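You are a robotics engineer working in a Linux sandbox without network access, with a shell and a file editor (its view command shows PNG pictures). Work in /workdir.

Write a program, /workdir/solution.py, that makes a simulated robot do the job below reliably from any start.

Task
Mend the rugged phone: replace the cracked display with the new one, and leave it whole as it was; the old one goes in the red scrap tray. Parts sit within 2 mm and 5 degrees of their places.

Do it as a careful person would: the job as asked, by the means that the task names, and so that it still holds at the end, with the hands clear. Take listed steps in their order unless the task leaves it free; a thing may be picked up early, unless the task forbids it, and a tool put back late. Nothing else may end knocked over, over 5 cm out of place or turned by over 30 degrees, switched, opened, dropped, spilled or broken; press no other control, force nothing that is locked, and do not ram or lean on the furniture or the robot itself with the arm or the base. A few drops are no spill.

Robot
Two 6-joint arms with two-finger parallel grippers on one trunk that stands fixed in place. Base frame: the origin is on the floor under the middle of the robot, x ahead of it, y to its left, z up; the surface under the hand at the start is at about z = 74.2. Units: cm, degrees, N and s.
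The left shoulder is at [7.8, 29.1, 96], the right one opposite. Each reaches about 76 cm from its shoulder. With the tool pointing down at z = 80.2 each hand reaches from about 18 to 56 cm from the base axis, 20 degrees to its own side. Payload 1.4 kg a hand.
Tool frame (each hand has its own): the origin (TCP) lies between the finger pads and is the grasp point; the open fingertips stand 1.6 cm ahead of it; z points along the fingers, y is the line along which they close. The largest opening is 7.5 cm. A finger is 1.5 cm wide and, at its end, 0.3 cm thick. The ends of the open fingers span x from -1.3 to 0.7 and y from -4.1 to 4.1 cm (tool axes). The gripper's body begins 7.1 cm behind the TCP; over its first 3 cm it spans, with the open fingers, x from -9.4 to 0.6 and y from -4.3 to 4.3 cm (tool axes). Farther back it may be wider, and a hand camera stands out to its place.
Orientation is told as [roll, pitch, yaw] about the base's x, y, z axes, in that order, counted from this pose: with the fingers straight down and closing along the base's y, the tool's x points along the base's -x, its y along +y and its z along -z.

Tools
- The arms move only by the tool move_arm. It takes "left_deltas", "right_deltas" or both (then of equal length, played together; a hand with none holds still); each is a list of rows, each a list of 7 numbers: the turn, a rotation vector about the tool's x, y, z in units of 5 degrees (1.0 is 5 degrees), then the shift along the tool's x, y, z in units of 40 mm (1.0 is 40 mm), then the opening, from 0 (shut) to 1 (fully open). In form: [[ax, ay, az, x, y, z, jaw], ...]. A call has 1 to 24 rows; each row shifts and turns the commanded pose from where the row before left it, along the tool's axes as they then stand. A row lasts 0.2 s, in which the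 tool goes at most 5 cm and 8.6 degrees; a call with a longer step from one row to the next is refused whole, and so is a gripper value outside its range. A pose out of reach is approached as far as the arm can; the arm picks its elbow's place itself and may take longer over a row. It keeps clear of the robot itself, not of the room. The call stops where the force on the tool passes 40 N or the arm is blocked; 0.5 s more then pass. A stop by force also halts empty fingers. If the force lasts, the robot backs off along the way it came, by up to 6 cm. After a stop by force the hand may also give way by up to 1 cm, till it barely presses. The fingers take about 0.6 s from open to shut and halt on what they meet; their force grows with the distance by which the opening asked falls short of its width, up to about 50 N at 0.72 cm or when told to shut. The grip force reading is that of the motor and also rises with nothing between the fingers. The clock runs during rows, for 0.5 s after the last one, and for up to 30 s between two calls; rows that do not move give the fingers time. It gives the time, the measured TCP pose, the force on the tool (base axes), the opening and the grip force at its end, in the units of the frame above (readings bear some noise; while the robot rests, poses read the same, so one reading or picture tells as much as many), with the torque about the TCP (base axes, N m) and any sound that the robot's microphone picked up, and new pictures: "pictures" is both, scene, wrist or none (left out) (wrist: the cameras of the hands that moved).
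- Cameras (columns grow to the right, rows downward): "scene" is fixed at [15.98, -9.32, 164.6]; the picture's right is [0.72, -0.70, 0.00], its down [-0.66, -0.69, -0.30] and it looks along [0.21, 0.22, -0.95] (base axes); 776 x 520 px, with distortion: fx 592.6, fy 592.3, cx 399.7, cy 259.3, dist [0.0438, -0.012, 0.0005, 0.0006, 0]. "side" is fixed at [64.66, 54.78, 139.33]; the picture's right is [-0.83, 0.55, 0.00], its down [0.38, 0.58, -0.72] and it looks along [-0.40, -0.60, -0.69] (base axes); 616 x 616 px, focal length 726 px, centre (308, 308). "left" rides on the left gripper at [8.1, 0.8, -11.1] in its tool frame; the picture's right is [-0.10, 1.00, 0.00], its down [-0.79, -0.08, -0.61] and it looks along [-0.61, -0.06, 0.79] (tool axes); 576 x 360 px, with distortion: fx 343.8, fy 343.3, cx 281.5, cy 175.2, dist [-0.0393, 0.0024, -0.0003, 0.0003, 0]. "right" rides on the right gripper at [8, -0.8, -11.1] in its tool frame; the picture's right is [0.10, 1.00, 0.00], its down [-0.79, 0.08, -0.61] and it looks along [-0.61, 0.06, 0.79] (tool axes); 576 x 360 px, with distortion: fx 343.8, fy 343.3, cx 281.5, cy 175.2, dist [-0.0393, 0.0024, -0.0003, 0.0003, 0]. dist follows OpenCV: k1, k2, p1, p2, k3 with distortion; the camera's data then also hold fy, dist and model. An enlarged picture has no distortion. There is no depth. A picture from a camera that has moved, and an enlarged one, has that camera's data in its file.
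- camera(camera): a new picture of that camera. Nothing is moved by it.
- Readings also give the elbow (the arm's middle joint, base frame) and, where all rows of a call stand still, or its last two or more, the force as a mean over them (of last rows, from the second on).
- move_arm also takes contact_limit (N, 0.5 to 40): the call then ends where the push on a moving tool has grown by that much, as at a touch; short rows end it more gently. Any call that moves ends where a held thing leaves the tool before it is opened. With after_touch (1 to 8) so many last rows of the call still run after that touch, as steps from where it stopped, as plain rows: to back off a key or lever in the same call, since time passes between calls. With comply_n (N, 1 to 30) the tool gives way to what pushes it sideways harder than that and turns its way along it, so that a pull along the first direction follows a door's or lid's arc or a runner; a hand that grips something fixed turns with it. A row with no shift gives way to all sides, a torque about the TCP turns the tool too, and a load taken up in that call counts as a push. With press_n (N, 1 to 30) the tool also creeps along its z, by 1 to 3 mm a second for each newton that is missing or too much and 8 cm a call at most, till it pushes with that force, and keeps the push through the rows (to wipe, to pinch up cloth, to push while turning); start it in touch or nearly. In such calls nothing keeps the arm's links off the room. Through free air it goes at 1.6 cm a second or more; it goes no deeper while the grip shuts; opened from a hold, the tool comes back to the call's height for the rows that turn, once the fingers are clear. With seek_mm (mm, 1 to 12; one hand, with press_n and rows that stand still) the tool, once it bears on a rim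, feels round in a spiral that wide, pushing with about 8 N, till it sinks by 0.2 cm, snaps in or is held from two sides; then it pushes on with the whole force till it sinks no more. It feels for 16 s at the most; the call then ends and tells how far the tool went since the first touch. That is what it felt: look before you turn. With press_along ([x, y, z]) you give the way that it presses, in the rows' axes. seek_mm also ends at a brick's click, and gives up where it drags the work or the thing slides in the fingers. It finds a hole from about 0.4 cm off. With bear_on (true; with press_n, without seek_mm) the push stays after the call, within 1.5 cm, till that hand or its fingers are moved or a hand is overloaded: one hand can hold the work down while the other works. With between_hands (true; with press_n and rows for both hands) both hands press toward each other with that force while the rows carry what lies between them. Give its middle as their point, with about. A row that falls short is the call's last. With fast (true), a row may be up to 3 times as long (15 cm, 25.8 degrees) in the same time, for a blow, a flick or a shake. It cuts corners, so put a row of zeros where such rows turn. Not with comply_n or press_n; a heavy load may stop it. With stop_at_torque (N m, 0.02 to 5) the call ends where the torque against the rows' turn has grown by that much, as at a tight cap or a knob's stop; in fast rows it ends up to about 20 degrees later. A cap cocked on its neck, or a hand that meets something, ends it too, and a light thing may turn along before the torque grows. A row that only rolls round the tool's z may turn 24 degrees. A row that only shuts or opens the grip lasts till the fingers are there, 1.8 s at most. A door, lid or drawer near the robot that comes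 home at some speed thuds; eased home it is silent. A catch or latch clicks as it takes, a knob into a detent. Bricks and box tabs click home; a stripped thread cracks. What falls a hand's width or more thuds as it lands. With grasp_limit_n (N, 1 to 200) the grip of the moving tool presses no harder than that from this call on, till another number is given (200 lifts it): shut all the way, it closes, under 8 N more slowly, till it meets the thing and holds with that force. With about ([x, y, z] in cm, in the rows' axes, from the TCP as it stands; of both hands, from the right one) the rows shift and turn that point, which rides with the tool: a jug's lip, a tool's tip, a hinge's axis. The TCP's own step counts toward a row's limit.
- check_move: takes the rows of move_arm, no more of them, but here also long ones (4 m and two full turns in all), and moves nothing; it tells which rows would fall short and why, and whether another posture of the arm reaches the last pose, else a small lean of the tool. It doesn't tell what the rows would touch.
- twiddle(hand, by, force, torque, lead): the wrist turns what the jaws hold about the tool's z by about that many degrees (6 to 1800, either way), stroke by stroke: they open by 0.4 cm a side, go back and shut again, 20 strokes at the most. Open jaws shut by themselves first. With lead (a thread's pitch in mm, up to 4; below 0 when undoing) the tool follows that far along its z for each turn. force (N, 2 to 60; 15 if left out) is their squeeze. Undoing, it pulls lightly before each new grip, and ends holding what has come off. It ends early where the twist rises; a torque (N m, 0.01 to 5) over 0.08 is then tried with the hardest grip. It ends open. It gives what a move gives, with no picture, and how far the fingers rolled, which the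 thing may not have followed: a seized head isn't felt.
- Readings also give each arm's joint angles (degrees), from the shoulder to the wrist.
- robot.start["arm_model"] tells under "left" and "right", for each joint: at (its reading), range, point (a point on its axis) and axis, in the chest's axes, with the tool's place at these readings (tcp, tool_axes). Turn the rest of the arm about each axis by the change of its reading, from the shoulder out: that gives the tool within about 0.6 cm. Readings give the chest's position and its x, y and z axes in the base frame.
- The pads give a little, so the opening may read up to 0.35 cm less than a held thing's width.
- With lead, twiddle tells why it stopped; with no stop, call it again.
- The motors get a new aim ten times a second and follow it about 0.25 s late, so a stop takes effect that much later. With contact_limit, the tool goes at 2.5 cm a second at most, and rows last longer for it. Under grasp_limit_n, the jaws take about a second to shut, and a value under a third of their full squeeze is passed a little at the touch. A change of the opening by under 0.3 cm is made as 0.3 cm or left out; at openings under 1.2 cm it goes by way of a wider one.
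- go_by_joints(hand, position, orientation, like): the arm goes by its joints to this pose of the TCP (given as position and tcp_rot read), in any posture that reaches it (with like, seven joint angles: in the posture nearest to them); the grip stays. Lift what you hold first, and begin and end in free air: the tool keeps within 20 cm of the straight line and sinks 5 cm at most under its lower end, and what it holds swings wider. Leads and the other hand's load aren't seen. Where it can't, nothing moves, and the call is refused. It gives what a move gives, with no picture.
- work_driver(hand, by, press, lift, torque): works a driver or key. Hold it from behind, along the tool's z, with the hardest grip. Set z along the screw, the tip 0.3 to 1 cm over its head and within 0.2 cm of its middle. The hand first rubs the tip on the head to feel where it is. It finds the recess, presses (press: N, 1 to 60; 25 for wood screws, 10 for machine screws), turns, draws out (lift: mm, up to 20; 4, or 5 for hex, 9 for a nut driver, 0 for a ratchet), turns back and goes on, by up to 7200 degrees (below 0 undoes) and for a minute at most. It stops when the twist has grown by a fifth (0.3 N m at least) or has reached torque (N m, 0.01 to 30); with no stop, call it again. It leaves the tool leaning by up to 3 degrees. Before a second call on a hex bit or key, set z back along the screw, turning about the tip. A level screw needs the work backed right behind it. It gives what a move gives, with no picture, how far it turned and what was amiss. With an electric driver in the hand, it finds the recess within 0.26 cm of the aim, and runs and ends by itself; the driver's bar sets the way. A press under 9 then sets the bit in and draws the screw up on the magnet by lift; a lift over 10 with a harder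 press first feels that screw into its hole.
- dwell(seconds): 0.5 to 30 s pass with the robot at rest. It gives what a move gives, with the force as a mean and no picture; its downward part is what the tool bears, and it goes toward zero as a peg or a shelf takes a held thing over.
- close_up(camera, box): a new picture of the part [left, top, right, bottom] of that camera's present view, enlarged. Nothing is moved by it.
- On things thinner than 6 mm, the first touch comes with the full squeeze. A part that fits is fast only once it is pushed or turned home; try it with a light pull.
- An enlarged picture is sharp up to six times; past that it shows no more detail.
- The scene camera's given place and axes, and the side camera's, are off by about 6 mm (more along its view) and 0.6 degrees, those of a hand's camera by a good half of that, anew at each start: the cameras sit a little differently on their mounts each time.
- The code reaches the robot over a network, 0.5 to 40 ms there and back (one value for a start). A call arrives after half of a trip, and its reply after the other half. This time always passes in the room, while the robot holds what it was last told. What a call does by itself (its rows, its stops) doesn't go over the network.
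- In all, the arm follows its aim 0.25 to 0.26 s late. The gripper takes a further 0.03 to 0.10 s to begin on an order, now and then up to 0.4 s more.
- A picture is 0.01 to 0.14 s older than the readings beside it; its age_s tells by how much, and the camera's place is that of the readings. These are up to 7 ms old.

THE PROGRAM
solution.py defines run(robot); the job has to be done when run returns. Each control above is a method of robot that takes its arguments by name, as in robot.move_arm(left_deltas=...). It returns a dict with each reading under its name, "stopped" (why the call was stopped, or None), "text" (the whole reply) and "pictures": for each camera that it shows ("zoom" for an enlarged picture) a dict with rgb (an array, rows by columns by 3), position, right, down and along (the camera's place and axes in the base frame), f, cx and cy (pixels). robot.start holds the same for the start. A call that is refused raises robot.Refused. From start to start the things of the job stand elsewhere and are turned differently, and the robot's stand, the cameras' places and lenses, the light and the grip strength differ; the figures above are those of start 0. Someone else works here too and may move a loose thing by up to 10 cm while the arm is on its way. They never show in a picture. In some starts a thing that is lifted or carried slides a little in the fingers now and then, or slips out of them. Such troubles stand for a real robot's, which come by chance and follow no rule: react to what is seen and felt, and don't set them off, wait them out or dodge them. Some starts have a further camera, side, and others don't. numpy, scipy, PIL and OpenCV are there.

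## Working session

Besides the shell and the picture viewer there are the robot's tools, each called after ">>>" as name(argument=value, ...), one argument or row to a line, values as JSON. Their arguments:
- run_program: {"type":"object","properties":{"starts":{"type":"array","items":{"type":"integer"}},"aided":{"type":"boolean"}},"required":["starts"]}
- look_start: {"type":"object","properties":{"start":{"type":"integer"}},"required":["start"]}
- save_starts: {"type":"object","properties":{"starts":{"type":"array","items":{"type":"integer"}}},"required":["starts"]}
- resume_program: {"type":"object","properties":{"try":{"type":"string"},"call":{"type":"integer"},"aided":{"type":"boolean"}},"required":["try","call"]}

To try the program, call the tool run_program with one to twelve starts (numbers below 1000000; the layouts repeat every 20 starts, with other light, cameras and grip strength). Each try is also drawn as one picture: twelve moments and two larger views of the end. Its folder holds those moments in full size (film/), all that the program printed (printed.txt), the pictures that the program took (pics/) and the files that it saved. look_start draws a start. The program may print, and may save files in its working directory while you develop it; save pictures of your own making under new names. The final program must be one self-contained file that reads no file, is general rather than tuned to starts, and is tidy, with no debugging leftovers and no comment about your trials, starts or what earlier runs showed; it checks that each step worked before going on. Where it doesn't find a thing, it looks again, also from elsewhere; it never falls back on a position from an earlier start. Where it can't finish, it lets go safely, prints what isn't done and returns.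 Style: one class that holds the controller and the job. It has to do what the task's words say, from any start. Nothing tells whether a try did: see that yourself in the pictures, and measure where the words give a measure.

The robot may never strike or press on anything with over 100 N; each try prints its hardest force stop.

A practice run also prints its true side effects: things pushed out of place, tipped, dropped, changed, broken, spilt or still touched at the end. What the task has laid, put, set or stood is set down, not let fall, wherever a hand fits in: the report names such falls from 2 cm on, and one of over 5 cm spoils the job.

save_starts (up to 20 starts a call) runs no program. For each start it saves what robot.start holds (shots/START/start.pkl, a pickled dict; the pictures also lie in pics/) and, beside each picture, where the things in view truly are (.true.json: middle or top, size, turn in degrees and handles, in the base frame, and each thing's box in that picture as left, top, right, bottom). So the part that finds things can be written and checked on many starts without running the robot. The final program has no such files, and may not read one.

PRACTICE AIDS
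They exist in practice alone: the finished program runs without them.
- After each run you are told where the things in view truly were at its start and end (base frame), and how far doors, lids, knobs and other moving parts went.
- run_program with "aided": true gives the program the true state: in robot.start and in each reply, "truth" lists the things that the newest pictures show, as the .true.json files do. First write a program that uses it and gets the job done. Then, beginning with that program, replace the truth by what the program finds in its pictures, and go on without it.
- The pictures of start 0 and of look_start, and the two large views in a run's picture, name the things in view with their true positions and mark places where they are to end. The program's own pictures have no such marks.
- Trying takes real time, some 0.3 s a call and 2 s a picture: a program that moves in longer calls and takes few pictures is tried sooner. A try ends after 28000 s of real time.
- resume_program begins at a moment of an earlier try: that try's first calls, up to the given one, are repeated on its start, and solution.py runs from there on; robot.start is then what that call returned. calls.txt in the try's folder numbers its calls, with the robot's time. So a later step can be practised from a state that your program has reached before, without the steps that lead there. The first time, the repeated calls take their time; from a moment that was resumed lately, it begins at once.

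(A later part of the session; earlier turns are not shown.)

```bash
cd /workdir; sed -n 1,420p dev/p2.py
```

```text
# ---------------------------------------------------------------- the parts and how they are handled

CLOSE_VIEW, LONG_VIEW = [130, 0, 430, 190], [85, 0, 475, 244]       # boxes in a hand camera's picture

# size: half length, half width and height. The fingers open to opening and take the part with their tips that
# high above its foot, at along from its middle. It meets the phone at entry above its seat, and counts as
# seated while its x, y, z and heading are within play.
BUMPER = dict(size=(.86, 3.3, 1.35), opening=7.5, tips=.45, along=0, view=CLOSE_VIEW, entry=1.1, play=(.25, .2, .3, 3))
BRACKET = dict(size=(.52, 2.2, .4), opening=5.7, tips=.1, view=CLOSE_VIEW, entry=.4, play=(.13, .13, .14, 2.5),
               shape=bracket_shape(), seated=bracket_shape(True))
DISPLAY = dict(size=(5.65, 2.5, .5), opening=6.3, tips=.27, along=-3, view=LONG_VIEW, entry=.15, play=(.1, .08, .15, .8),
               shape=display_shape(), seated=display_shape(True))
BEZEL = dict(size=(7.2, 3., .7), opening=7.3, tips=.12, along=-4, view=LONG_VIEW, entry=.5, play=(.2, .14, .35, 1.2))

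# In the order in which they come off.
PARTS = {
    'grey bumper': dict(BUMPER, shape=bumper_shape('grey', -1), seat=pose([-6.65, 0, 2.25])),
    'orange bumper': dict(BUMPER, shape=bumper_shape('orange', 1), seat=pose([6.65, 0, 2.25])),
    'bezel': dict(BEZEL, shape=bezel_shape(), seat=pose([0, 0, 2.41])),
    'near bracket': dict(BRACKET, seat=pose([-6, 0, 2.53]), along=-.1),
    'far bracket': dict(BRACKET, seat=pose([6, 0, 2.53]), along=0),
    'cracked display': dict(DISPLAY, seat=pose([0, 0, 2.43])),
    'new display': dict(DISPLAY, seat=pose([0, 0, 2.43]))}
SNAP_FITS = ('bezel', 'grey bumper', 'orange bumper')
THINGS = dict(PARTS, fixture=dict(shape=fixture_shape(), size=(9.2, 4.55, 1.8)),
              body=dict(shape=body_shape(), size=(7.2, 2.85, 2.9)),
              tray=dict(shape=tray_shape(), size=(8, 5.5, 2.4)),
              rest=dict(shape=rest_shape(), size=(3.4, 2, 1.1)),
              reserve=dict(shape=[], size=(7.6, 5, .01)))      # mat that is kept free for the bezel

HOME = dict(left=pose([27, 42, 94], DOWN), right=pose([27, -36, 94], DOWN))
NO_BIAS = (np.zeros(3), np.eye(3))
FINE, ROUGH = np.array([.05, .05, .2, .7, .7, .4]), np.array([.12, .12, .2, 1, 1, 1])       # tolerances of a pose


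def grasp_pose(name, lean, along=None):
    """The tool's pose in a part's frame, leaning forward by lean, with the fingers at its two sides."""
    axes = turn(y=-lean) @ DOWN
    tip = np.array([.05 + .01 * lean, 0, 1.6])
    height = PARTS[name]['tips'] + (.62 - tip[0]) * np.sin(np.radians(lean))
    return pose([PARTS[name]['along'] if along is None else along, 0, height] - axes @ tip, axes)


def holding_ways():
    """Ways, in the phone's frame, by which the shut right hand may come in from aside and touch the glass."""
    for x, bearing, tilt, spin in itertools.product((-2.7, 0, 2.7), range(15, 106, 10), (27, 35, 45, 56, 66),
                                                    (-110, -95, -80, -65, -45, 45, 65, 80)):
        axes = turn(z=bearing) @ turn(y=-tilt) @ turn(z=spin) @ DOWN
        touch = pose([x, .6, 2.95], axes) @ rise(-1.6)
        if apply(touch, [8, -.8, -11.1])[2] > 7:
            yield tilt, [rise(2.2) @ touch @ rise(-9), rise(2.2) @ touch, touch]


def pieces_of(name):
    return [solid['corners'] for solid in THINGS[name]['shape']]


class Mender:
    """The controller of both arms, what is known of the bench, and the job. Whatever goes wrong
    raises a RuntimeError, after which the hands are brought to safety and the step is tried again."""

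    def __init__(self, robot):
        self.robot = robot
        self.reply = robot.start
        self.part = None                                                    # the one that is being worked on
        self.arm = {hand: arm_model(robot.start, hand) for hand in HOME}
        self.aim = {hand: self.reading(hand) for hand in HOME}
        self.jaw = {hand: 1. for hand in HOME}
        self.friction = {hand: np.array(FRICTION) for hand in HOME}
        self.play = {hand: np.zeros(6) for hand in HOME}
        self.bias = {hand: NO_BIAS for hand in HOME}                        # true against read pose
        self.in_camera = {}                                                 # each tool, seen from its camera
        self.things = {}                                                    # name: what it is on, pose, shape
        self.free = np.zeros(GRID.shape[:2], bool)                          # where bare mat was seen
        self.snapped = set(SNAP_FITS)
        self.way_out = []                                                   # of the hand that holds the phone down
        self.attempt = 0

    # ------------------------------------------------------------ readings and what is where

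    def reading(self, hand):
        return pose(self.reply[hand + '_position'], turn(*self.reply[hand + '_tcp_rot']) @ DOWN)

    def opening(self, hand):
        return self.reply[hand + '_gripper_width']

    def joints(self, hand):
        """The joint readings, refined by the finer reading of the tool's place."""
        q = np.array(self.reply[hand + '_joint angles'])[JOINTS]
        weight = np.array([6., 6, 6, 1, 1, 1])
        rows = np.r_[jacobian(self.arm[hand], q) * weight[:, None], np.eye(6)]
        error = np.r_[gap(self.reading(hand), forward(self.arm[hand], q)) * weight, np.zeros(6)]
        return q + np.linalg.lstsq(rows, error, rcond=None)[0]

    def reckoned(self, hand):
        """The tool's pose by the readings, less the play in the gears."""
        return stepped(self.reading(hand), -jacobian(self.arm[hand], self.joints(hand)) @ self.play[hand])

    def tool(self, hand):
        """Where the tool truly is."""
        shift, twist_axes = self.bias[hand]
        return pose(shift) @ self.reckoned(hand) @ pose(axes=twist_axes)

    def as_read(self, hand, T):
        """What the readings will say when the tool truly is at T."""
        shift, twist_axes = self.bias[hand]
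        return pose(-shift) @ T @ pose(axes=twist_axes.T)

    def where(self, name):
        if name in self.things:
            return self.where(self.things[name]['on']) @ self.things[name]['pose']
        return np.eye(4) if name == 'bench' else self.tool(name)

    def put(self, name, on, T):
        """Note that a thing now is at T, on the bench, on another thing or in a hand."""
        shape = THINGS[name].get('seated' if on == 'body' else 'shape', THINGS[name]['shape'])
        self.things[name] = dict(on=on, pose=inv(self.where(on)) @ T, shape=shape)

    def on(self, base):
        return [name for name, thing in self.things.items() if thing['on'] == base]

    def seat(self, name):
        return self.where('body') @ PARTS[name]['seat']

    def off_seat(self, name):
        return gap(inv(self.seat(name)) @ self.where(name), np.eye(4))

    def ground(self, points, margin=1.2):
        """The height of whatever lies under each point, or within the margin of it."""
        top = np.full(points.shape[:-1], BENCH)
        for name in set(self.things) - set(self.on('left') + self.on('right')):
            T, size = self.where(name), np.array(THINGS[name]['size'])
            inside = (np.abs(apply(inv(T), points)[..., :2]) < size[:2] + margin).all(-1)
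            top[inside] = np.maximum(top[inside], T[2, 3] + size[2])
        return top

    # ------------------------------------------------------------ moving

    def rows(self, hand, way):
        rows = []
        for before, T in zip([self.aim[hand]] + way, way):
            v, axes = gap(T, before), before[:3, :3]
            rows.append([*map(float, axes.T @ v[3:] / 5), *map(float, axes.T @ v[:3] / 4), self.jaw[hand]])
        return rows

    def command(self, hand, goals, **options):
        """Send the arm's aim along these poses."""
        way = [T for before, goal in zip([self.aim[hand]] + goals, goals) for T in between(before, goal, 4.8, 8.3)]
        for first in range(0, len(way), 24):
            before, stretch = self.joints(hand), way[first:first + 24]
            self.reply = self.robot.move_arm(**{hand + '_deltas': self.rows(hand, stretch)}, **options)
            self.aim[hand] = stretch[-1]
            self.play[hand] = np.clip(self.play[hand] + self.joints(hand) - before, -BACKLASH, BACKLASH)
            sound = self.reply['text'].partition('heard:')[2]
            if 'pop' in sound:
                self.snapped.discard(self.part)
            elif 'snap' in sound and self.part in SNAP_FITS:
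                self.snapped.add(self.part)
            if self.reply['stopped'] or 'out of reach' in self.reply['text']:
                trouble = self.reply['stopped'] or f'a pose was out of reach of the {hand} arm'
                for each in HOME:
                    self.set_aim(each, self.reading(each))
                raise RuntimeError(trouble)

    def set_aim(self, hand, T):
        """Set the aim outright: rows only add to it, so that it drifts, and a stop leaves it unknown."""
        self.aim[hand] = T
        angles = Rotation.from_matrix(T[:3, :3] @ DOWN).as_euler('xyz', degrees=True)
        try:
            self.reply = self.robot.go_by_joints(hand=hand, position=T[:3, 3].tolist(), orientation=angles.tolist(),
                                                 like=self.reply[hand + '_joint angles'])
        except self.robot.Refused:
            pass

    def leading(self, hand, q, direction):
        """The aim that makes the joints come to q in these directions, or rest there."""
        up, down = self.friction[hand]
        return forward(self.arm[hand], q + np.where(direction > 0, up, np.where(direction < 0, -down, (up - down) / 2)))

    def glide(self, hand, *goals, step=2.):
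        """Move in straight lines through these true poses."""
        arm, q = self.arm[hand], self.joints(hand)
        T, way = forward(arm, q), []
        for goal in goals:
            for T in between(T, self.as_read(hand, goal), step, min(3 * step, 7.5)):
                before, q = q, inverse(arm, T, q)
                if q is None or q[2] < 20:
                    raise RuntimeError(f'the {hand} arm cannot reach that far')
                way.append(self.leading(hand, q, (q - before) * (np.abs(q - before) > .03)))
        self.command(hand, way + way[-1:])

    def lift(self, hand, height, step=.6):
        self.glide(hand, rise(height) @ self.tool(hand), step=step)

    def travel(self, hand, goal):
        """Go to a true pose by a low way on which the fingers and their load clear everything."""
        points, step, room = np.concatenate(hand_pieces(hand, self.opening(hand))[:4]), 3., 1.8
        for name in self.on(hand):
            length, width, _ = THINGS[name]['size']
            outline = corners(np.linspace(-length, length, 8), np.linspace(-width, width, 4), [0])
            points, step, room = np.r_[points, apply(self.things[name]['pose'], outline)], 1.5, 1.
        start = self.tool(hand)
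        way = [start] + between(start, goal, step, 2 * step)
        swept = np.array([apply(T, points) for T in way])
        heights = np.array([T[2, 3] for T in way])
        needed = heights + (self.ground(swept, step / 2 + .6) + room - swept[..., 2]).max(1)
        way = [rise(max(0, up)) @ T for up, T in zip(maximum_filter1d(needed, 3) - heights, way)]
        if way[0][2, 3] > start[2, 3] + .3:
            self.glide(hand, way[0], step=1.)
        self.glide(hand, *way[1:], step=1.2 * step)
        if way[-1][2, 3] > goal[2, 3] + .3:
            self.glide(hand, goal, step=1.)
        self.set_aim(hand, self.aim[hand])

    def go_home(self, hand):
        if np.linalg.norm(gap(HOME[hand], self.tool(hand))[:3]) > 3:
            self.travel(hand, HOME[hand])

    def slant(self, hand):
        """How the tool moves when the shoulder alone lifts it by 1 cm."""
        column = jacobian(self.arm[hand], self.joints(hand))[:, 1]
        return column / column[2]

    def gauge(self, hand, tolerance):
        """The matrix that weighs a pose's error by these six tolerances. What is off sideways
        counts as it would be once the shoulder had put the height right."""
        matrix = np.eye(6)
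        matrix[:, 2] = -self.slant(hand)
        matrix[2, 2] = 1
        return matrix / np.array(tolerance)[:, None]

    def within(self, hand, goal, tolerance):
        return np.abs(self.gauge(hand, tolerance) @ gap(goal, self.tool(hand))).max() < 1

    def nudge(self, hand, goal, tolerance):
        """One small move toward a true pose, by those joints that do more good than their jitter does harm."""
        q, gauge = self.joints(hand), self.gauge(hand, tolerance)
        J = jacobian(self.arm[hand], q)
        effect, error = gauge @ J, gauge @ gap(goal, self.tool(hand))
        jitter = np.c_[np.linalg.solve(J, .04 * np.eye(6)), .09 * np.eye(6)]
        options = []
        for moved in list(itertools.product((False, True), repeat=6))[1:]:
            change, moved = np.zeros(6), np.array(moved)
            change[moved] = np.linalg.lstsq(effect[:, moved], error, rcond=None)[0]
            cost = ((error - effect @ change) ** 2).sum() + ((effect[:, moved] @ jitter[moved]) ** 2).sum()
            options.append((cost, change))
        change = min(options, key=lambda option: option[0])[1]
        change = .85 * change + (BACKLASH * np.sign(change) - self.play[hand]) * (change != 0)
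        self.command(hand, [self.leading(hand, q + change, change)] * 2)
        made = (self.joints(hand) - q) * np.sign(change)
        short = np.where(made < .4 * np.abs(change), .3, np.clip(np.abs(change) - made, -.4, .3))
        known = self.friction[hand]
        known[(change < 0).astype(int), range(6)] += .2 * short * (change != 0)
        known[:] = np.clip(known, np.multiply(FRICTION, .6), np.multiply(FRICTION, 1.6))

    def settle(self, hand, goal, tolerance, tries=12):
        """Nudge the tool until it is within these six tolerances of a true pose."""
        for _ in range(tries):
            if self.within(hand, goal, tolerance):
                return
            self.nudge(hand, goal, tolerance)

    def lower(self, hand, height):
        """Sink to this height by the shoulder alone, so that the jitter of the other joints plays no part."""
        q = self.joints(hand)
        change = np.zeros(6)
        change[1] = (height - self.tool(hand)[2, 3]) / jacobian(self.arm[hand], q)[2, 1]
        count = int(abs(change[1]) / .3) + 1
        self.command(hand, [self.leading(hand, q + change * (i + 1) / count, change) for i in range(count)])

    def relax(self, hand):
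        self.command(hand, [self.leading(hand, self.joints(hand), np.zeros(6))])

    def grip(self, hand, opening, force=25):
        if opening == 0 or abs(opening / 7.5 - self.jaw[hand]) > .01:
            self.jaw[hand] = opening / 7.5
            self.command(hand, [self.aim[hand]] * 3, grasp_limit_n=force)

    # ------------------------------------------------------------ planning

    def bend(self, hand, T):
        """The elbow's bend with the tool at T; 0 if that is out of reach or too near the trunk."""
        camera = apply(T, [8.1, 0, -11.1])
        q = posture(self.arm[hand], self.as_read(hand, T))
        return 0 if q is None or T[0, 3] < 20 or camera[0] < 20.5 and camera[2] < 86.5 else q[2]

    def can_go(self, hand, *goals):
        rows = self.rows(hand, [self.as_read(hand, T) for T in goals])
        return 'would fall short' not in self.robot.check_move(**{hand + '_deltas': rows})['text']

    def best_grasp(self, hand, name, *places):
        """The grasp of least lean that leaves the elbow well bent with the part at all these places, and its merit."""
        grasps = [grasp_pose(name, lean) for lean in range(0, 31, 5)]
        bends = np.array([min(self.bend(hand, T @ grasp) for T in places) for grasp in grasps])
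        merits = np.maximum(np.minimum(bends, 58) - 1.5 * np.arange(7), 0)
        return grasps[merits.argmax()], merits.max()

    def rooms(self, name, near, margin=1.):
        """Poses on the mat with bare mat around them for a part and the fingers, the nearest first."""
        half = np.array([max(PARTS[name]['size'][0], 1.6), PARTS[name]['opening'] / 2 + .4]) + margin
        points = np.dstack([GRID, np.full(GRID.shape[:2], BENCH)])
        bare = self.free & (self.ground(points, .6) == BENCH)
        fits = cv2.erode(bare.astype(np.uint8), np.ones((2 * half / CELL).astype(int) | 1))[::3, ::3] > 0
        places = points[::3, ::3][fits]
        places = places[places[:, 0] + half[0] < self.where('fixture')[0, 3] + 10]
        order = np.argsort(np.linalg.norm(places[:, :2] - near, axis=1))
        return [flat(*place, heading(self.where('fixture'))) for place in places[order]]

    def find_room(self, hand, name, near, usable):
        """The nearest room that is usable; looks over more of the mat while there is none."""
        for _ in itertools.chain([None], self.vantages(hand, near)):
            for T in self.rooms(name, near):
                if usable(T):
                    return T
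        raise RuntimeError('there is no room on the mat')

    def plan_pull(self, name):
        """A grasp on a snap fit and a way in for the holding hand that leave the hands the most room."""
        body, part = self.where('body'), self.where(name)
        grasps = [grasp_pose(name, lean, along) for lean in range(0, 31, 5) for along in ((6, -6) if name == 'bezel' else (0,))]
        grasps = [(grasp, min(self.bend('left', part @ grasp), 55),
                   extents(part @ grasp, hand_pieces('left', 2 * PARTS[name]['size'][1]))) for grasp in grasps]
        pulled = extents(part, [np.r_[piece, piece + [0, 0, .7]] for piece in pieces_of(name)])
        others = [extents(self.where(other), [corners(span(size[0]), span(size[1]), (0, size[2]))])
                  for other, size in ((other, THINGS[other]['size']) for other in self.things)]
        others.append(extents(body, [corners(span(40), span(60), (-1, 0)), corners((12, 40), span(60), (0, 2))]))
        pieces, plans = hand_pieces('right', 0), []
        for tilt, way in holding_ways():
            way = [body @ T for T in way]
            holder = [extents(T, pieces) for T in way]
            room = min(clearance(holder[2][6:], np.concatenate(others)) - .3, clearance(holder[2], pulled) + .8)
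            if room < .7 or any(posture(self.arm['right'], self.as_read('right', T)) is None for T in way):
                continue
            for grasp, bend, worker in grasps:
                if bend:
                    apart = min(clearance(extent, worker) - spare for extent, spare in zip(holder, (1.2, 0, 0)))
                    lever = abs(apply(way[2], [0, 0, 1.6])[0] - (part @ grasp)[0, 3])
                    plans.append((min(apart, 2.8) + .5 * min(room, 2) - .06 * lever - .01 * tilt + .03 * bend, grasp, way))
        for _, grasp, way in sorted(plans, key=lambda plan: -plan[0])[:40]:
            if self.can_go('right', *way):
                return grasp, way
        raise RuntimeError(f'there is no way to hold the phone down beside the {name}')

    # ------------------------------------------------------------ looking

    def picture(self, camera, box=None):
        if box:
            view = make_view(self.robot.close_up(camera=camera, box=box)['pictures']['zoom'])
        else:
            view = make_view(self.robot.camera(camera=camera)['pictures'][camera])
        if camera in HOME:
            self.in_camera.setdefault(camera, inv(view['pose']) @ self.reading(camera))
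        return dict(view, camera=camera)

    def scene(self, view):
        """All known things as a scene whose root is a picture's camera."""
        scene, camera = {name: dict(thing) for name, thing in self.things.items()}, view['camera']
        for hand in HOME:
            scene[hand] = dict(on='bench', pose=self.tool(hand), shape=hand_shape(hand, self.opening(hand), .6))
        if camera not in HOME:
            return dict(scene, bench=dict(on='camera', pose=inv(view['pose'])))
        scene[camera] = dict(on='camera', pose=self.in_camera[camera], shape=hand_shape(camera, self.opening(camera), .15))
        return dict(scene, slack=dict(on=camera, pose=np.eye(4)), bench=dict(on='slack', pose=inv(self.tool(camera))))

    def match(self, view, names, spreads, search=0, least=.55):
        """Track these things in a picture; if enough of their edges match, keep the result and say so."""
        scene, hand = self.scene(view), view['camera']
        counts, shares = np.array(list(track(view, scene, names, spreads, search).values())).T
        if counts.sum() < 20 or counts @ shares < least * counts.sum():
            return False
        if 'slack' in spreads:
            truly, read = inv(scene['slack']['pose'] @ scene['bench']['pose']), self.reckoned(hand)
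            self.bias[hand] = (truly[:3, 3] - read[:3, 3], read[:3, :3].T @ truly[:3, :3])
        for name in set(spreads) & set(self.things):
            self.things[name]['pose'] = scene[name]['pose']
        return True

    def match_phone(self, view, search=0, loose=None):
        """Correct a hand's bias by the phone; the left hand also follows the body's play in the fixture."""
        spreads = dict(slack=[1, 1, 1, 3, 3, 3] if search else [.2, .2, .2, .7, .7, .7])
        if view['camera'] == 'left':
            spreads['body'] = [.02, .02, 1e-3, 1e-2, 1e-2, .15]
        if loose:
            spreads[loose] = [.1, .1, .05, .5, .5, 1]
        found = self.match(view, ['fixture', 'body'] + self.on('body'), spreads, search)
        play = np.array([.1, .1, 0, 0, 0, .8])
        self.things['body']['pose'] = twist(np.clip(gap(self.things['body']['pose'], np.eye(4)), -play, play))
        return found

    def see_phone(self, hand, box, search=0, loose=None):
        view = self.picture(hand, box)
        if not (self.match_phone(view, search, loose) or self.match_phone(view, search + 1.8, loose)):
            raise RuntimeError(f'the phone does not look as expected to the {hand} hand')
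        return view

    def see(self, hand, name, search=0):
        """Correct a thing's pose by a close picture; says whether it is there."""
        box = THINGS[name].get('view', LONG_VIEW)
        if self.things[name]['on'] == 'body':
            view = self.see_phone(hand, box, search, None if name in self.snapped else name)
            return (self.match(view, [name], {name: np.full(6, 1e-3)}, least=.4)
                    or self.match(view, [name], {name: [.5, .5, .3, 4, 4, 8]}, 1.2, .7))
        tilt = .3 if THINGS[name]['size'][0] < 1 else 1.
        spread = [1, 1, .5, tilt, tilt, 5] if search else [.2, .2, .15, tilt / 2, tilt / 2, 1.5]
        return self.match(self.picture(hand, box), [name], {name: spread}, search)

    def map_mat(self, view):
        """Note where a picture shows bare mat. The arms may hide it from the scene camera."""
        tone, clear = overhead(view, self.scene(view), BENCH)
        mat = cv2.medianBlur((resemblance(tone, MAT) > .4).astype(np.uint8), 7) > 0
        self.free = np.where(clear & (mat | (view['camera'] in HOME)), mat, self.free)

    def vantages(self, hand, near):
        """Wide pictures of the bench from one place after another, beginning with those best for this point."""
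        side = 1 if hand == 'left' else -1
        places = [pose([x, side * y, 90], DOWN) for x in (25, 35) for y in (-5, 9, 23, 37)]
        places.sort(key=lambda T: np.linalg.norm(T[:2, 3] + [5, 0] - near))
        for T in [None] + [T for T in places if self.bend(hand, T)]:
```

```bash
cd /workdir; sed -n 421,830p dev/p2.py
```

```text
            if T is None:
                for each in HOME:
                    self.go_home(each)
            else:
                self.travel(hand, T)
            view = self.picture('scene' if T is None else hand)
            self.map_mat(view)
            yield view

    def seek(self, hand, name, heights=(0,)):
        """Search the bench for a thing whose foot may be at any of these heights, with what it carries."""
        near = self.where(name)[:2, 3]
        names = [name] + self.on(name) + [part for base in self.on(name) for part in self.on(base)]
        length, width, height = THINGS[name]['size']
        template = from_above({**{each: self.things[each] for each in names}, name: dict(self.things[name], pose=np.eye(4))},
                              np.hypot(length, width) + 1.5)
        for view in self.vantages(hand, near):
            rest = {key: node for key, node in self.scene(view).items() if key not in names}
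            for x, y, yaw, _ in best_places(template, *overhead(view, rest, BENCH + heights[0] + .8 * height)):
                self.put(name, 'bench', flat(x, y, BENCH + heights[0], yaw))
                if self.confirm(view, names):
                    return
            self.put(name, 'bench', flat(*near, BENCH + heights[0], 0))
        raise RuntimeError(f'the {name} is nowhere to be seen')

    def confirm(self, view, names):
        """Check a thing's supposed place in an enlarged picture, and refine it."""
        name, guess = names[0], self.where(names[0])
        length, width, height = THINGS[name]['size']
        uv = pixels(view, apply(placed(self.scene(view), name), corners(span(length + 2), span(width + 2), (0, height))))
        half = np.minimum(np.array([1.6, 1]) * (np.ptp(uv, axis=0) / [3.2, 2]).max(), view['size'] / 2)
        middle = np.clip(uv.mean(0), half, view['size'] - half)
        view = self.picture(view['camera'], [int(v) for v in (*middle - half, *middle + half)])
        if not self.match(view, names, {name: [1, 1, 1, 2, 2, 8]}, 1.5):
            return False
        eye, T = inv(placed(self.scene(view), 'bench'))[:3, 3], self.where(name)
        self.put(name, 'bench', flat(*eye + (T[:3, 3] - eye) * (guess[2, 3] - eye[2]) / (T[2, 3] - eye[2]), heading(T)))
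        return True

    def calibrate(self, hand):
        """Find the fingers in the hand's own camera, over bare mat."""
        def above(T):
            return T @ pose([-3, 0, 4.6], DOWN)

        near = self.where('fixture')[:2, 3] + [-8 + 4 * self.attempt, 12 if hand == 'left' else -11]
        self.travel(hand, above(self.find_room(hand, 'grey bumper', near, lambda T: self.bend(hand, above(T)))))
        self.grip(hand, 5.3)
        view = self.picture(hand, CLOSE_VIEW)
        scene = {hand: dict(on='camera', pose=inv(view['pose']) @ self.reading(hand))}
        priors = {hand: (scene[hand]['pose'], np.array([.5, .5, .5, .3, .3, .3]))}
        points, tangents = finger_outline(self.opening(hand))
        for reach in (40, 12, 7, 4, 3):
            S = project_edges(view, scene[hand]['pose'], points, tangents)
            S.update(name=np.full(len(points), hand), a=np.full(len(points), FINGER), b=np.full(len(points), MAT))
            if reach > 12:
                shift = find_shifts(view, S, np.eye(3), .9)[0]
                seen, quality = pixels(view, S['at'] + shift), np.ones(len(points))
            else:
                seen, quality = find_edges(view, S, reach)
            miss = adjust(view, scene, priors, S, seen, quality, min(8, max(1, reach / 3)))
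        if ((quality > .4) & (np.abs(miss) < 1.3)).mean() < .75:
            raise RuntimeError(f'the {hand} fingers do not show clearly')
        self.in_camera[hand] = scene[hand]['pose']

    # ------------------------------------------------------------ taking and laying down

    def holds(self, hand, name):
        return -.5 < self.opening(hand) - 2 * PARTS[name]['size'][1] < .15

    def grasp(self, hand, name, grasp):
        """Bring the open fingers down beside a part, steering by its picture, and shut them on it."""
        def over(height):
            return rise(height) @ self.where(name) @ grasp

        part = PARTS[name]
        self.grip(hand, part['opening'])
        self.travel(hand, over(part['size'][2] + 2))
        self.expect(hand, name, 2)
        self.glide(hand, over(part['size'][2] + .6), step=.7)
        self.expect(hand, name, .6)
        self.settle(hand, over(part['size'][2] + .3), ROUGH, 4)
        self.glide(hand, over(.03), step=.3)
        for extra in (0, .08, .16):
            self.settle(hand, over(extra), [.12, .15, .06, 1, 1, 1.5], 6)
            self.expect(hand, name)
            self.settle(hand, over(extra), [.25, .3, .08, 2, 2, 3], 4)
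            self.relax(hand)
            self.grip(hand, 0)
            if self.holds(hand, name):
                x, _, z, roll, pitch, _ = gap(grasp @ inv(self.tool(hand)) @ self.where(name), np.eye(4))
                self.put(name, hand, self.tool(hand) @ inv(grasp) @ twist(np.array([x, 0, z, roll, pitch, 0])))
                return
            self.grip(hand, part['opening'])
        raise RuntimeError(f'the fingers did not get hold of the {name}')

    def expect(self, hand, name, search=0):
        """Make sure that a thing is about where it was; if not, search for it and have the step begin anew."""
        if not self.see(hand, name, search):
            if self.things[name]['on'] == 'bench':
                self.seek(hand, name, (self.where(name)[2, 3] - BENCH,))
            raise RuntimeError(f'the {name} was not where it had been')

    def take(self, hand, name, destination):
        """Pick up a loose part with a grasp that also suits its destination."""
        if self.things[name]['on'] != hand:
            grasp, merit = self.best_grasp(hand, name, self.where(name), destination)
            if not merit:
                raise RuntimeError(f'the {name} is out of reach')
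            self.grasp(hand, name, grasp)
            self.lift(hand, 1.3, .4)

    def lay(self, hand, name, T):
        """Set the held part down at T, let go and see that it lies there."""
        goal = T @ inv(self.things[name]['pose'])
        self.travel(hand, rise(1.2) @ goal)
        self.glide(hand, rise(-.7) @ goal, step=.3)
        self.relax(hand)
        self.put(name, 'bench', flat(*self.where(name)[:2, 3], T[2, 3], heading(self.where(name))))
        self.grip(hand, PARTS[name]['opening'])
        self.lift(hand, PARTS[name]['size'][2] + 2)
        self.expect(hand, name, 1.3)

    def park(self, hand, name, near, suits):
        """Lay the held part on the nearest free mat that suits."""
        def usable(T):
            return suits(T) and self.bend(hand, T @ held) > 42 and self.can_go(hand, rise(5) @ T @ held, T @ held)

        held = inv(self.things[name]['pose'])
        for _ in range(4):
            T = self.find_room(hand, name, near, usable)
            self.travel(hand, rise(3) @ T @ held)
            self.map_mat(self.picture(hand))
            if any(np.allclose(T, room) for room in self.rooms(name, near, .4)):
                return self.lay(hand, name, T)
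        raise RuntimeError(f'there is no room for the {name}')

    # ------------------------------------------------------------ snap fits

    def hold_down(self, way):
        """Press the phone into its fixture with the tips of the shut right hand."""
        back, over, touch = way
        self.grip('right', 0)
        self.way_out = [back]
        self.glide('right', back, step=3)
        self.set_aim('right', self.aim['right'])
        self.see_phone('right', LONG_VIEW, 3)
        self.way_out = [over, back]
        self.glide('right', over, step=1.5)
        self.see_phone('right', LONG_VIEW, 1.2)
        self.settle('right', over, [.25, .25, .4, 2, 2, 2], 4)
        self.glide('right', rise(-1.) @ touch, step=.5)
        q, pointing = self.joints('right'), touch[:2, 2] / np.linalg.norm(touch[:2, 2])
        aims = [pushing(self.arm['right'], q, np.r_[.2 * pointing, -1] * force) for force in range(2, 17, 2)]
        if self.part in self.snapped:
            self.command('right', [T for T in aims if np.linalg.norm(gap(T, self.reading('right'))[:3]) < 8.5])

    def stop_holding(self):
        if self.way_out:
            self.relax('right')
            self.glide('right', *self.way_out, step=1.2)
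            self.way_out = []
            self.glide('right', HOME['right'], step=3)
            self.bias['right'] = NO_BIAS

    def pull_off(self, name):
        """Pull a snap fit off the phone, which the other hand holds down."""
        self.go_home('right')
        grasp, way = self.plan_pull(name)
        self.grasp('left', name, grasp)
        self.hold_down(way)
        start = self.tool('left')
        for height in (.7, 1.2, 1.8, 2.5, 3.5):
            if name in self.snapped and self.tool('left')[2, 3] < start[2, 3] + .6:
                self.glide('left', rise(height) @ start, step=.25)
        self.snapped.discard(name)
        self.stop_holding()
        self.lift('left', 1.5, .4)
        self.see_phone('left', LONG_VIEW, 1)

    def press(self, name, most):
        """Push down harder and harder until the part snaps in."""
        q = self.joints('left')
        for force in range(8, most + 1, 4):
            if name not in self.snapped:
                self.command('left', [pushing(self.arm['left'], q, [0, 0, -force])] * 2)
        self.command('left', [self.leading('left', q, np.zeros(6))])

    def press_home(self, name):
        """Press on a snap fit that lies on its seat, with a fingertip on either side of its middle."""
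        def over(height):
            return rise(height) @ self.seat(name) @ touch

        part = PARTS[name]
        grasp, _ = self.best_grasp('left', name, self.seat(name) @ pose([-part['along'], 0, 0]))
        touch = pose([-part['along'], 0, part['size'][2] - part['tips']]) @ grasp
        self.grip('left', 5.)
        self.travel('left', over(1.8))
        self.see_phone('left', LONG_VIEW, 1.2)
        self.glide('left', over(.7), step=.5)
        self.settle('left', stepped(over(.1), self.slant('left') * .5), [.2, .07, .2, 1, 1, 1])
        self.lower('left', over(-.1)[2, 3])
        self.press(name, 32)
        self.lift('left', 2)

    # ------------------------------------------------------------ fitting

    def measure_hold(self, name):
        """See how the part sits in the left hand."""
        view = self.picture('left', PARTS[name]['view'])
        if not (self.match(view, [name], {name: [.1, .05, .05, 1, .5, .5]}, .4, .6)
                or self.match(view, [name], {name: [.5, .1, .5, 2, 8, 1]}, 1.2)):
            raise RuntimeError(f'the {name} does not show clearly in the hand')

    def align(self, name, shift):
        """Bring the held part to where lowering it by the shoulder will take it into its seat, shifted
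        so. Gives the tool's height for the seated part."""
        def over(height):
            entering = rise(entry - .1) @ self.seat(name) @ pose([*shift, 0]) @ inv(self.things[name]['pose'])
            return stepped(entering, self.slant('left') * (height - entry + .1))

        entry, box = PARTS[name]['entry'], PARTS[name]['view']
        self.glide('left', over(entry + .4), step=.5)
        for _ in range(5):
            self.settle('left', over(entry + .3), FINE)
            self.see_phone('left', box)
            if self.within('left', over(entry + .3), 1.4 * FINE):
                break
        return over(0)[2, 3]

    def fit(self, name):
        """Lower the held part into its seat; where it rides on something, try a little aside."""
        part = PARTS[name]
        self.travel('left', rise(part['entry'] + 1.2) @ self.seat(name) @ inv(self.things[name]['pose']))
        self.see_phone('left', part['view'], 1.5)
        if name.endswith('bumper'):
            return self.hook_on(name)
        for shift in ((0, 0), (.08, 0), (-.08, 0), (0, .07), (0, -.07), (.16, 0), (-.16, 0)):
            seated = self.align(name, shift)
            self.lower('left', seated)
            self.lower('left', seated - .25)
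            if self.off_seat(name)[2] < (.35 if name == 'bezel' else .1):
                return
        raise RuntimeError(f'the {name} does not go into its seat')

    def hook_on(self, name):
        """Lower a bumper just beyond the phone's end, draw it against that end and press it on."""
        end = np.sign(PARTS[name]['seat'][0, 3])
        self.grip('left', 0, 50)
        self.lower('left', self.align(name, (.15 * end, 0)) + .6)
        for height in (.35, -.1):
            self.glide('left', self.seat(name) @ pose([-.2 * end, 0, height]) @ inv(self.things[name]['pose']), step=.2)
        self.press(name, 28)

    def check_seat(self, name):
        found = self.see('left', name, .8)
        off = np.abs(self.off_seat(name)[[0, 1, 2, 5]])
        if not found or (off > np.array(PARTS[name]['play']) * (1 + self.attempt / 5)).any():
            raise RuntimeError(f'the {name} does not sit in its seat')

    # ------------------------------------------------------------ the job's steps

    def find_phone(self):
        self.put('fixture', 'bench', flat(42, 8, BENCH, 0))
        self.put('body', 'fixture', self.where('fixture'))
        for name in list(PARTS)[:-1]:
            self.put(name, 'body', self.seat(name))
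        self.seek('left', 'fixture')

    def find_others(self):
        phone = self.where('fixture')
        self.put('tray', 'bench', phone @ pose([0, -20, 0]))
        self.seek('right', 'tray')
        self.put('new display', 'bench', phone @ pose([0, 15, 0]))
        self.seek('left', 'new display', (1.1,))
        self.put('rest', 'bench', rise(-1.1) @ self.where('new display'))

    def get_ready(self, hand):
        self.calibrate(hand)
        if hand == 'left':
            self.travel(hand, self.where('body') @ pose([-3, 0, 10], DOWN))
            self.see_phone(hand, LONG_VIEW, 4)
        else:
            self.go_home(hand)

    def parking(self, name):
        """Where a part that is to go back on had best wait, and a test of whether it can be fetched from a place."""
        grasp, _ = self.best_grasp('left', name, self.seat(name))
        near = apply(self.where('fixture'), [PARTS[name]['seat'][0, 3] / 2, 11, 0])[:2]
        return near, lambda T: self.bend('left', T @ grasp) > 45

    def keep_room(self):
        self.put('reserve', 'bench', self.find_room('left', 'bezel', *self.parking('bezel')))

    def remove(self, name):
        """Take a part off the phone and lay it on the mat."""
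        self.part = name
        if self.things[name]['on'] == 'body' and name in self.snapped:
            self.pull_off(name)
        elif self.things[name]['on'] == 'bench' and self.where(name)[2, 3] < BENCH + .6:
            return self.check_lies(name)
        self.take('left', name, self.where(name))
        if name == 'bezel':
            self.things.pop('reserve', None)
        self.park('left', name, *self.parking(name))

    def check_lies(self, name):
        self.travel('left', rise(3) @ self.where(name) @ grasp_pose(name, 0))
        self.expect('left', name, 2)

    def scrap(self, name):
        """Lay the old display in the tray; if no hand reaches both, pass it on by way of the mat."""
        def in_tray():
            return self.where('tray') @ rise(.4)

        def merit(hand, *places):
            return self.best_grasp(hand, name, *places)[1]

        self.part = name
        for _ in range(3):
            hand, other = sorted(HOME, reverse=True, key=lambda hand: (
                name in self.on(hand), merit(hand, self.where(name), in_tray()), merit(hand, self.where(name))))
            self.go_home(other)
            self.take(hand, name, in_tray() if merit(hand, self.where(name), in_tray()) else self.where(name))
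            held = inv(self.things[name]['pose'])
            if self.bend(hand, rise(4) @ in_tray() @ held):
                self.travel(hand, rise(4) @ in_tray() @ held)
                self.expect(hand, 'tray', 2.5)
                self.lay(hand, name, in_tray())
                return self.go_home('right')
            self.park(hand, name, (32, 0), lambda T: merit(other, T, in_tray()))
        raise RuntimeError('the tray is out of reach')

    def mount(self, name):
        """Put a part on the phone."""
        self.part = name
        if self.things[name]['on'] != 'bench':
            self.remove(name)
        self.take('left', name, self.seat(name))
        self.measure_hold(name)
        self.fit(name)
        self.relax('left')
        self.put(name, 'body', self.where(name))
        self.grip('left', PARTS[name]['opening'])
        self.lift('left', 2)
        self.see('left', name, .6)
        if name in SNAP_FITS and name not in self.snapped:
            self.press_home(name)
        if name in self.snapped:
            self.put(name, 'body', self.seat(name))
        elif name in SNAP_FITS:
            raise RuntimeError(f'the {name} did not snap in')
        self.check_seat(name)

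    def recover(self):
        """After a trouble: note what was lost from the fingers, and get the hands into free air."""
        self.stop_holding()
        for hand in HOME:
            self.relax(hand)
            for name in self.on(hand):
                if name in self.snapped:
                    self.put(name, 'body', self.seat(name))
                    self.grip(hand, PARTS[name]['opening'])
                elif not self.holds(hand, name):
                    T = self.where(name)
                    self.put(name, 'bench', flat(*T[:2, 3], self.ground(T[None, :3, 3], 0)[0], heading(T)))
            if self.tool(hand)[2, 3] < BENCH + 7:
                self.lift(hand, 2)

    def persist(self, step, *arguments):
        """Do a step, trying again after troubles; says whether it got done."""
        for self.attempt in range(6):
            try:
                if self.attempt:
                    self.recover()
                step(*arguments)
                return True
            except (RuntimeError, self.robot.Refused) as trouble:
                print(f'Trouble: {trouble}.')
        return False

    def withdraw(self):
        """Lay down whatever is held, and clear the hands away."""
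        self.recover()
        for hand in HOME:
            for name in self.on(hand):
                self.park(hand, name, self.where(name)[:2, 3], lambda T: True)
            self.go_home(hand)

    def steps(self):
        steps = [('find the phone', self.find_phone), ('find the tray and the new display', self.find_others)]
        steps += [(f'set up the {hand} camera', self.get_ready, hand) for hand in ('right', 'left')]
        steps += [('find room for the bezel', self.keep_room)]
        steps += [(f'take off the {name}', self.remove, name) for name in list(PARTS)[:-2]]
        steps += [('lay the cracked display in the tray', self.scrap, 'cracked display')]
        return steps + [(f'fit the {name}', self.mount, name) for name in list(PARTS)[::-1] if name != 'cracked display']

    def mend(self):
        steps = self.steps()
        while steps and self.persist(*steps[0][1:]):
            steps.pop(0)
        self.persist(self.withdraw)
        print('Not done: ' + ', '.join(step[0] for step in steps) + '.' if steps else 'The phone is mended.')


def run(robot):
    Mender(robot).mend()
```

```bash
cd /workdir; cat dev/dv.py; cat dev/ed.py; cat /tmp/t3.py; cat /tmp/t7.py; ls runs | tail -8
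```

```text
import sys,glob; sys.path.insert(0,'/workdir/dev')
exec(open('/workdir/dev/p1.py').read()); exec(open('/workdir/dev/p2.py').read())
import pickle
from mont import mont
np.set_printoptions(precision=2,suppress=True,linewidth=170)
def drawfit(view,scene,names,z=1):
    S=visible_edges(view,scene,names); M,q=find_edges(view,S,3)
    im=cv2.resize((255*(view['rgb'][:,:,::-1]/255)**.7).astype(np.uint8),None,fx=z,fy=z,interpolation=cv2.INTER_CUBIC)
    for i,u in enumerate(S['uv']):
        good=q[i]>.4 and abs((M[i]-u)@S['normal'][i])<1.3
        cv2.circle(im,tuple(np.round(((u+.5)*z-.5)*16).astype(int)),16,(0,255,0) if good else (255,0,255) if q[i]>.4 else (0,0,255),-1,cv2.LINE_AA,4)
    return im
def rundir(n): return glob.glob(f'/workdir/runs/{int(n):03d}_*')[0] if str(n).isdigit() else glob.glob(f'/workdir/runs/{n}*')[0]
def tracks(n): return pickle.load(open(rundir(n)+'/log.pkl','rb'))['tracks']
def loadview(n,t):
    k,cam,p=t['pic']; return make_view(dict(p,rgb=cv2.imread(f'{rundir(n)}/v{k:04d}.png')[:,:,::-1].copy()))
def dress(t,key='after'):
    sc={k:dict(on=v['on'],pose=v['pose'].copy()) for k,v in t[key].items()}
    for k,v in sc.items():
        if k in PARTS: v['shape']=PARTS[k].get('seated' if v['on']=='body' else 'shape',PARTS[k]['shape'])
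        elif k in('left','right'): v['shape']=hand_shape(k,t['w'][k],.15 if v['on']=='camera' else .6)
        elif k+'_shape' in globals(): v['shape']=globals()[k+'_shape']()
    return sc
def show(n,calls,z=1,cols=3):
    T=tracks(n); ims=[]
    for c in calls:
        ts=[t for t in T if t['pic'][0]==c]
        if not ts: ims.append(f'{rundir(n)}/v{c:04d}.png'); continue
        names=list(dict.fromkeys(sum([list(t['names']) for t in ts],[])))
        im=drawfit(loadview(n,ts[-1]),dress(ts[-1]),names,z); cv2.putText(im,str(c),(3,12),0,.45,(0,255,255),1); ims.append(im)
    mont(ims,cols,W=576*z,H=360*z)
if __name__=='__main__':
    show(sys.argv[1],[int(c) for c in sys.argv[4:]],int(sys.argv[2]),int(sys.argv[3]))
def oldview(run,name):
    l=[l for l in pickle.load(open(run+'/log.pkl','rb')) if l['tag']==name][0]
    v=make_view(dict(l['pic'],rgb=cv2.imread(f'{run}/{name}.png')[:,:,::-1].copy())); h=l['cam']
    P=pose(l['last'][h+'_position'],turn(*l['last'][h+'_tcp_rot'])@DOWN)
    return v,P,l['cal'],l['last'][h+'_gripper_width']

def redo(n,calls,z=2,cols=2,k=0):
    T=tracks(n); ims=[]
    for c in calls:
        t=[t for t in T if t['pic'][0]==c][k]; v=loadview(n,t); sc=dress(t,'before'); r=track(v,sc,t['names'],t['spreads'],t['search'])
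        print(c,{a[:6]:(int(b[0]),round(float(b[1]),2)) for a,b in r.items() if b[0]},*[(a,gap(inv(PARTS[a]['seat'])@sc[a]['pose'],np.eye(4))) for a in t['spreads'] if a in PARTS and sc[a]['on']=='body'])
        im=drawfit(v,sc,t['names'],z); cv2.putText(im,str(c),(3,12),0,.45,(0,255,255),1); ims.append(im)
    mont(ims,cols,W=576*z,H=360*z)
def mender(run,call):
    class R:
        start=pickle.load(open('/workdir/shots/0/start.pkl','rb'))
        def check_move(s,**k): return dict(text='ok')
    m=Mender(R()); m.__dict__.update(pickle.load(open(rundir(run)+f'/state{call:04d}.pkl','rb'))); return m
def freemap(m):
    pts=np.dstack([GRID,np.full(GRID.shape[:2],BENCH)]); g=m.ground(pts,0)>BENCH
    im=np.zeros(m.free.shape+(3,),np.uint8); im[m.free]=(90,160,90); im[g,2]=255
    im=cv2.resize(im[::-1,::-1],None,fx=1.5,fy=1.5,interpolation=0)
    for x in range(20,68,10): cv2.putText(im,str(x),(0,int((68-x)*7.5)),0,.4,(255,255,255),1)
    for y in range(-40,56,10): cv2.putText(im,str(y),(int((56-y)*7.5),415),0,.4,(255,255,255),1)
    return im
class Ed:
    def __init__(s,p): s.p='/workdir/dev/'+p; s.s=open(s.p).read()
    def __call__(s,a,b):
        assert s.s.count(a)==1,(a,s.s.count(a)); s.s=s.s.replace(a,b); open(s.p,'w').write(s.s)
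    def fn(s,name,new,indent='    '):
        import re
        m=re.search(rf'^{indent}def {name}\(.*?(?=^{indent}def |^{indent}# ---|^def |^# ---|^class |^[A-Z]|\Z)',s.s,re.S|re.M); assert m,name
        tail=m.group(0)[len(m.group(0).rstrip('\n')):]
        s.s=s.s[:m.start()]+(new.strip('\n')+tail if new else '')+s.s[m.end():]; open(s.p,'w').write(s.s)
import sys; sys.path.insert(0,'/workdir/dev')
from dv import *
import json,time
phone={'fixture':dict(on='bench',pose=np.eye(4),shape=fixture_shape()),'body':dict(on='fixture',pose=np.eye(4),shape=body_shape())}
for n in PARTS:
    if n!='new display': phone[n]=dict(on='body',pose=PARTS[n]['seat'],shape=PARTS[n]['shape'])
TP={'rugged phone body':(from_above(phone,11.5),2.),'new display':(from_above({'a':dict(on='bench',pose=np.eye(4),shape=display_shape())},7.7),1.5),'red scrap tray':(from_above({'a':dict(on='bench',pose=np.eye(4),shape=tray_shape())},11.2),1.5)}
ims=[]
for i in range(20):
    st=pickle.load(open(f'/workdir/shots/{i}/start.pkl','rb')); T={}
    for f in glob.glob(f'/workdir/shots/{i}/pics/*.true.json'):
        for t in json.load(open(f))['things']: T[t['name']]=t
    for cam in sys.argv[1:]:
        v=make_view(st['pictures'][cam]); sc={'bench':dict(on='camera',pose=inv(v['pose']))}
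        for h in('left','right'): sc[h]=dict(on='bench',pose=pose(st[h+'_position'],turn(*st[h+'_tcp_rot'])@DOWN),shape=hand_shape(h,7.5,.6))
        out=f'{i} {cam}'; t0=time.time()
        for n,(tp,hh) in TP.items():
            tone,clear=overhead(v,sc,BENCH+hh); c=best_places(tp,tone,clear)
            out+=' | '+' '.join(f"({x-T[n]['centre'][0]:.1f},{y-T[n]['centre'][1]:.1f},{yaw-T[n]['yaw']-90:.0f}){s:.2f}" for x,y,yaw,s in c[:2])
        print(out,round(time.time()-t0,1)); im=(np.dstack([resemblance(tone,MAT)*clear,resemblance(tone,MAT),resemblance(tone,NAMES.index('glass'))])*255).astype(np.uint8)[::-1,::-1]; ims.append(im)
mont(ims[:12],4,W=400,H=224)
import sys,json,time; sys.path.insert(0,'/workdir/dev')
from dv import *
ims=[]; cache={}
for s in map(int,sys.argv[1:] or range(20)):
    class R:
        start=pickle.load(open(f'/workdir/shots/{s}/start.pkl','rb'))
        def check_move(s,**k): return dict(text='ok')
    m=Mender(R()); m.things,_=pickle.load(open(f'/tmp/lay{s}.pkl','rb')); P=m.where('fixture')[:2,3]
    m.free=((GRID>P+[-21.5,-29.5])&(GRID<P+[12,31.5])).all(-1); m.vantages=lambda *a:[]
    for n in list(PARTS)[:-1]: m.put(n,'body',m.seat(n))
    out=[]
    try:
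        m.keep_room(); out.append(m.where('reserve')[:2,3]-P)
        for n in list(PARTS)[:-2]:
            key=(n,tuple(P))
            if key not in cache: cache[key]=m.plan_pull(n)[0] if n in SNAP_FITS else m.best_grasp('left',n,m.where(n))[0]
            held=cache[key]
            if n=='bezel': m.things.pop('reserve'); out.append(f'G{held[0,3]:.0f}')
            near,suits=m.parking(n); t0=time.time()
            T=m.find_room('left',n,near,lambda T:suits(T) and m.bend('left',T@held)>42); m.put(n,'bench',T); out.append((T[:2,3]-P).round()); 
            if time.time()-t0>1: out.append(f'{time.time()-t0:.0f}s')
    except RuntimeError as e: out.append(str(e))
    print(s,P,*out,flush=True); im=freemap(m); cv2.putText(im,str(s),(700,30),0,1,(0,255,255),2); ims.append(im)
mont(ims,4,W=500,H=280)
032_start35
033_start15
034_start15
035_start15
036_start15
037_start15
038_start15
039_start15
```

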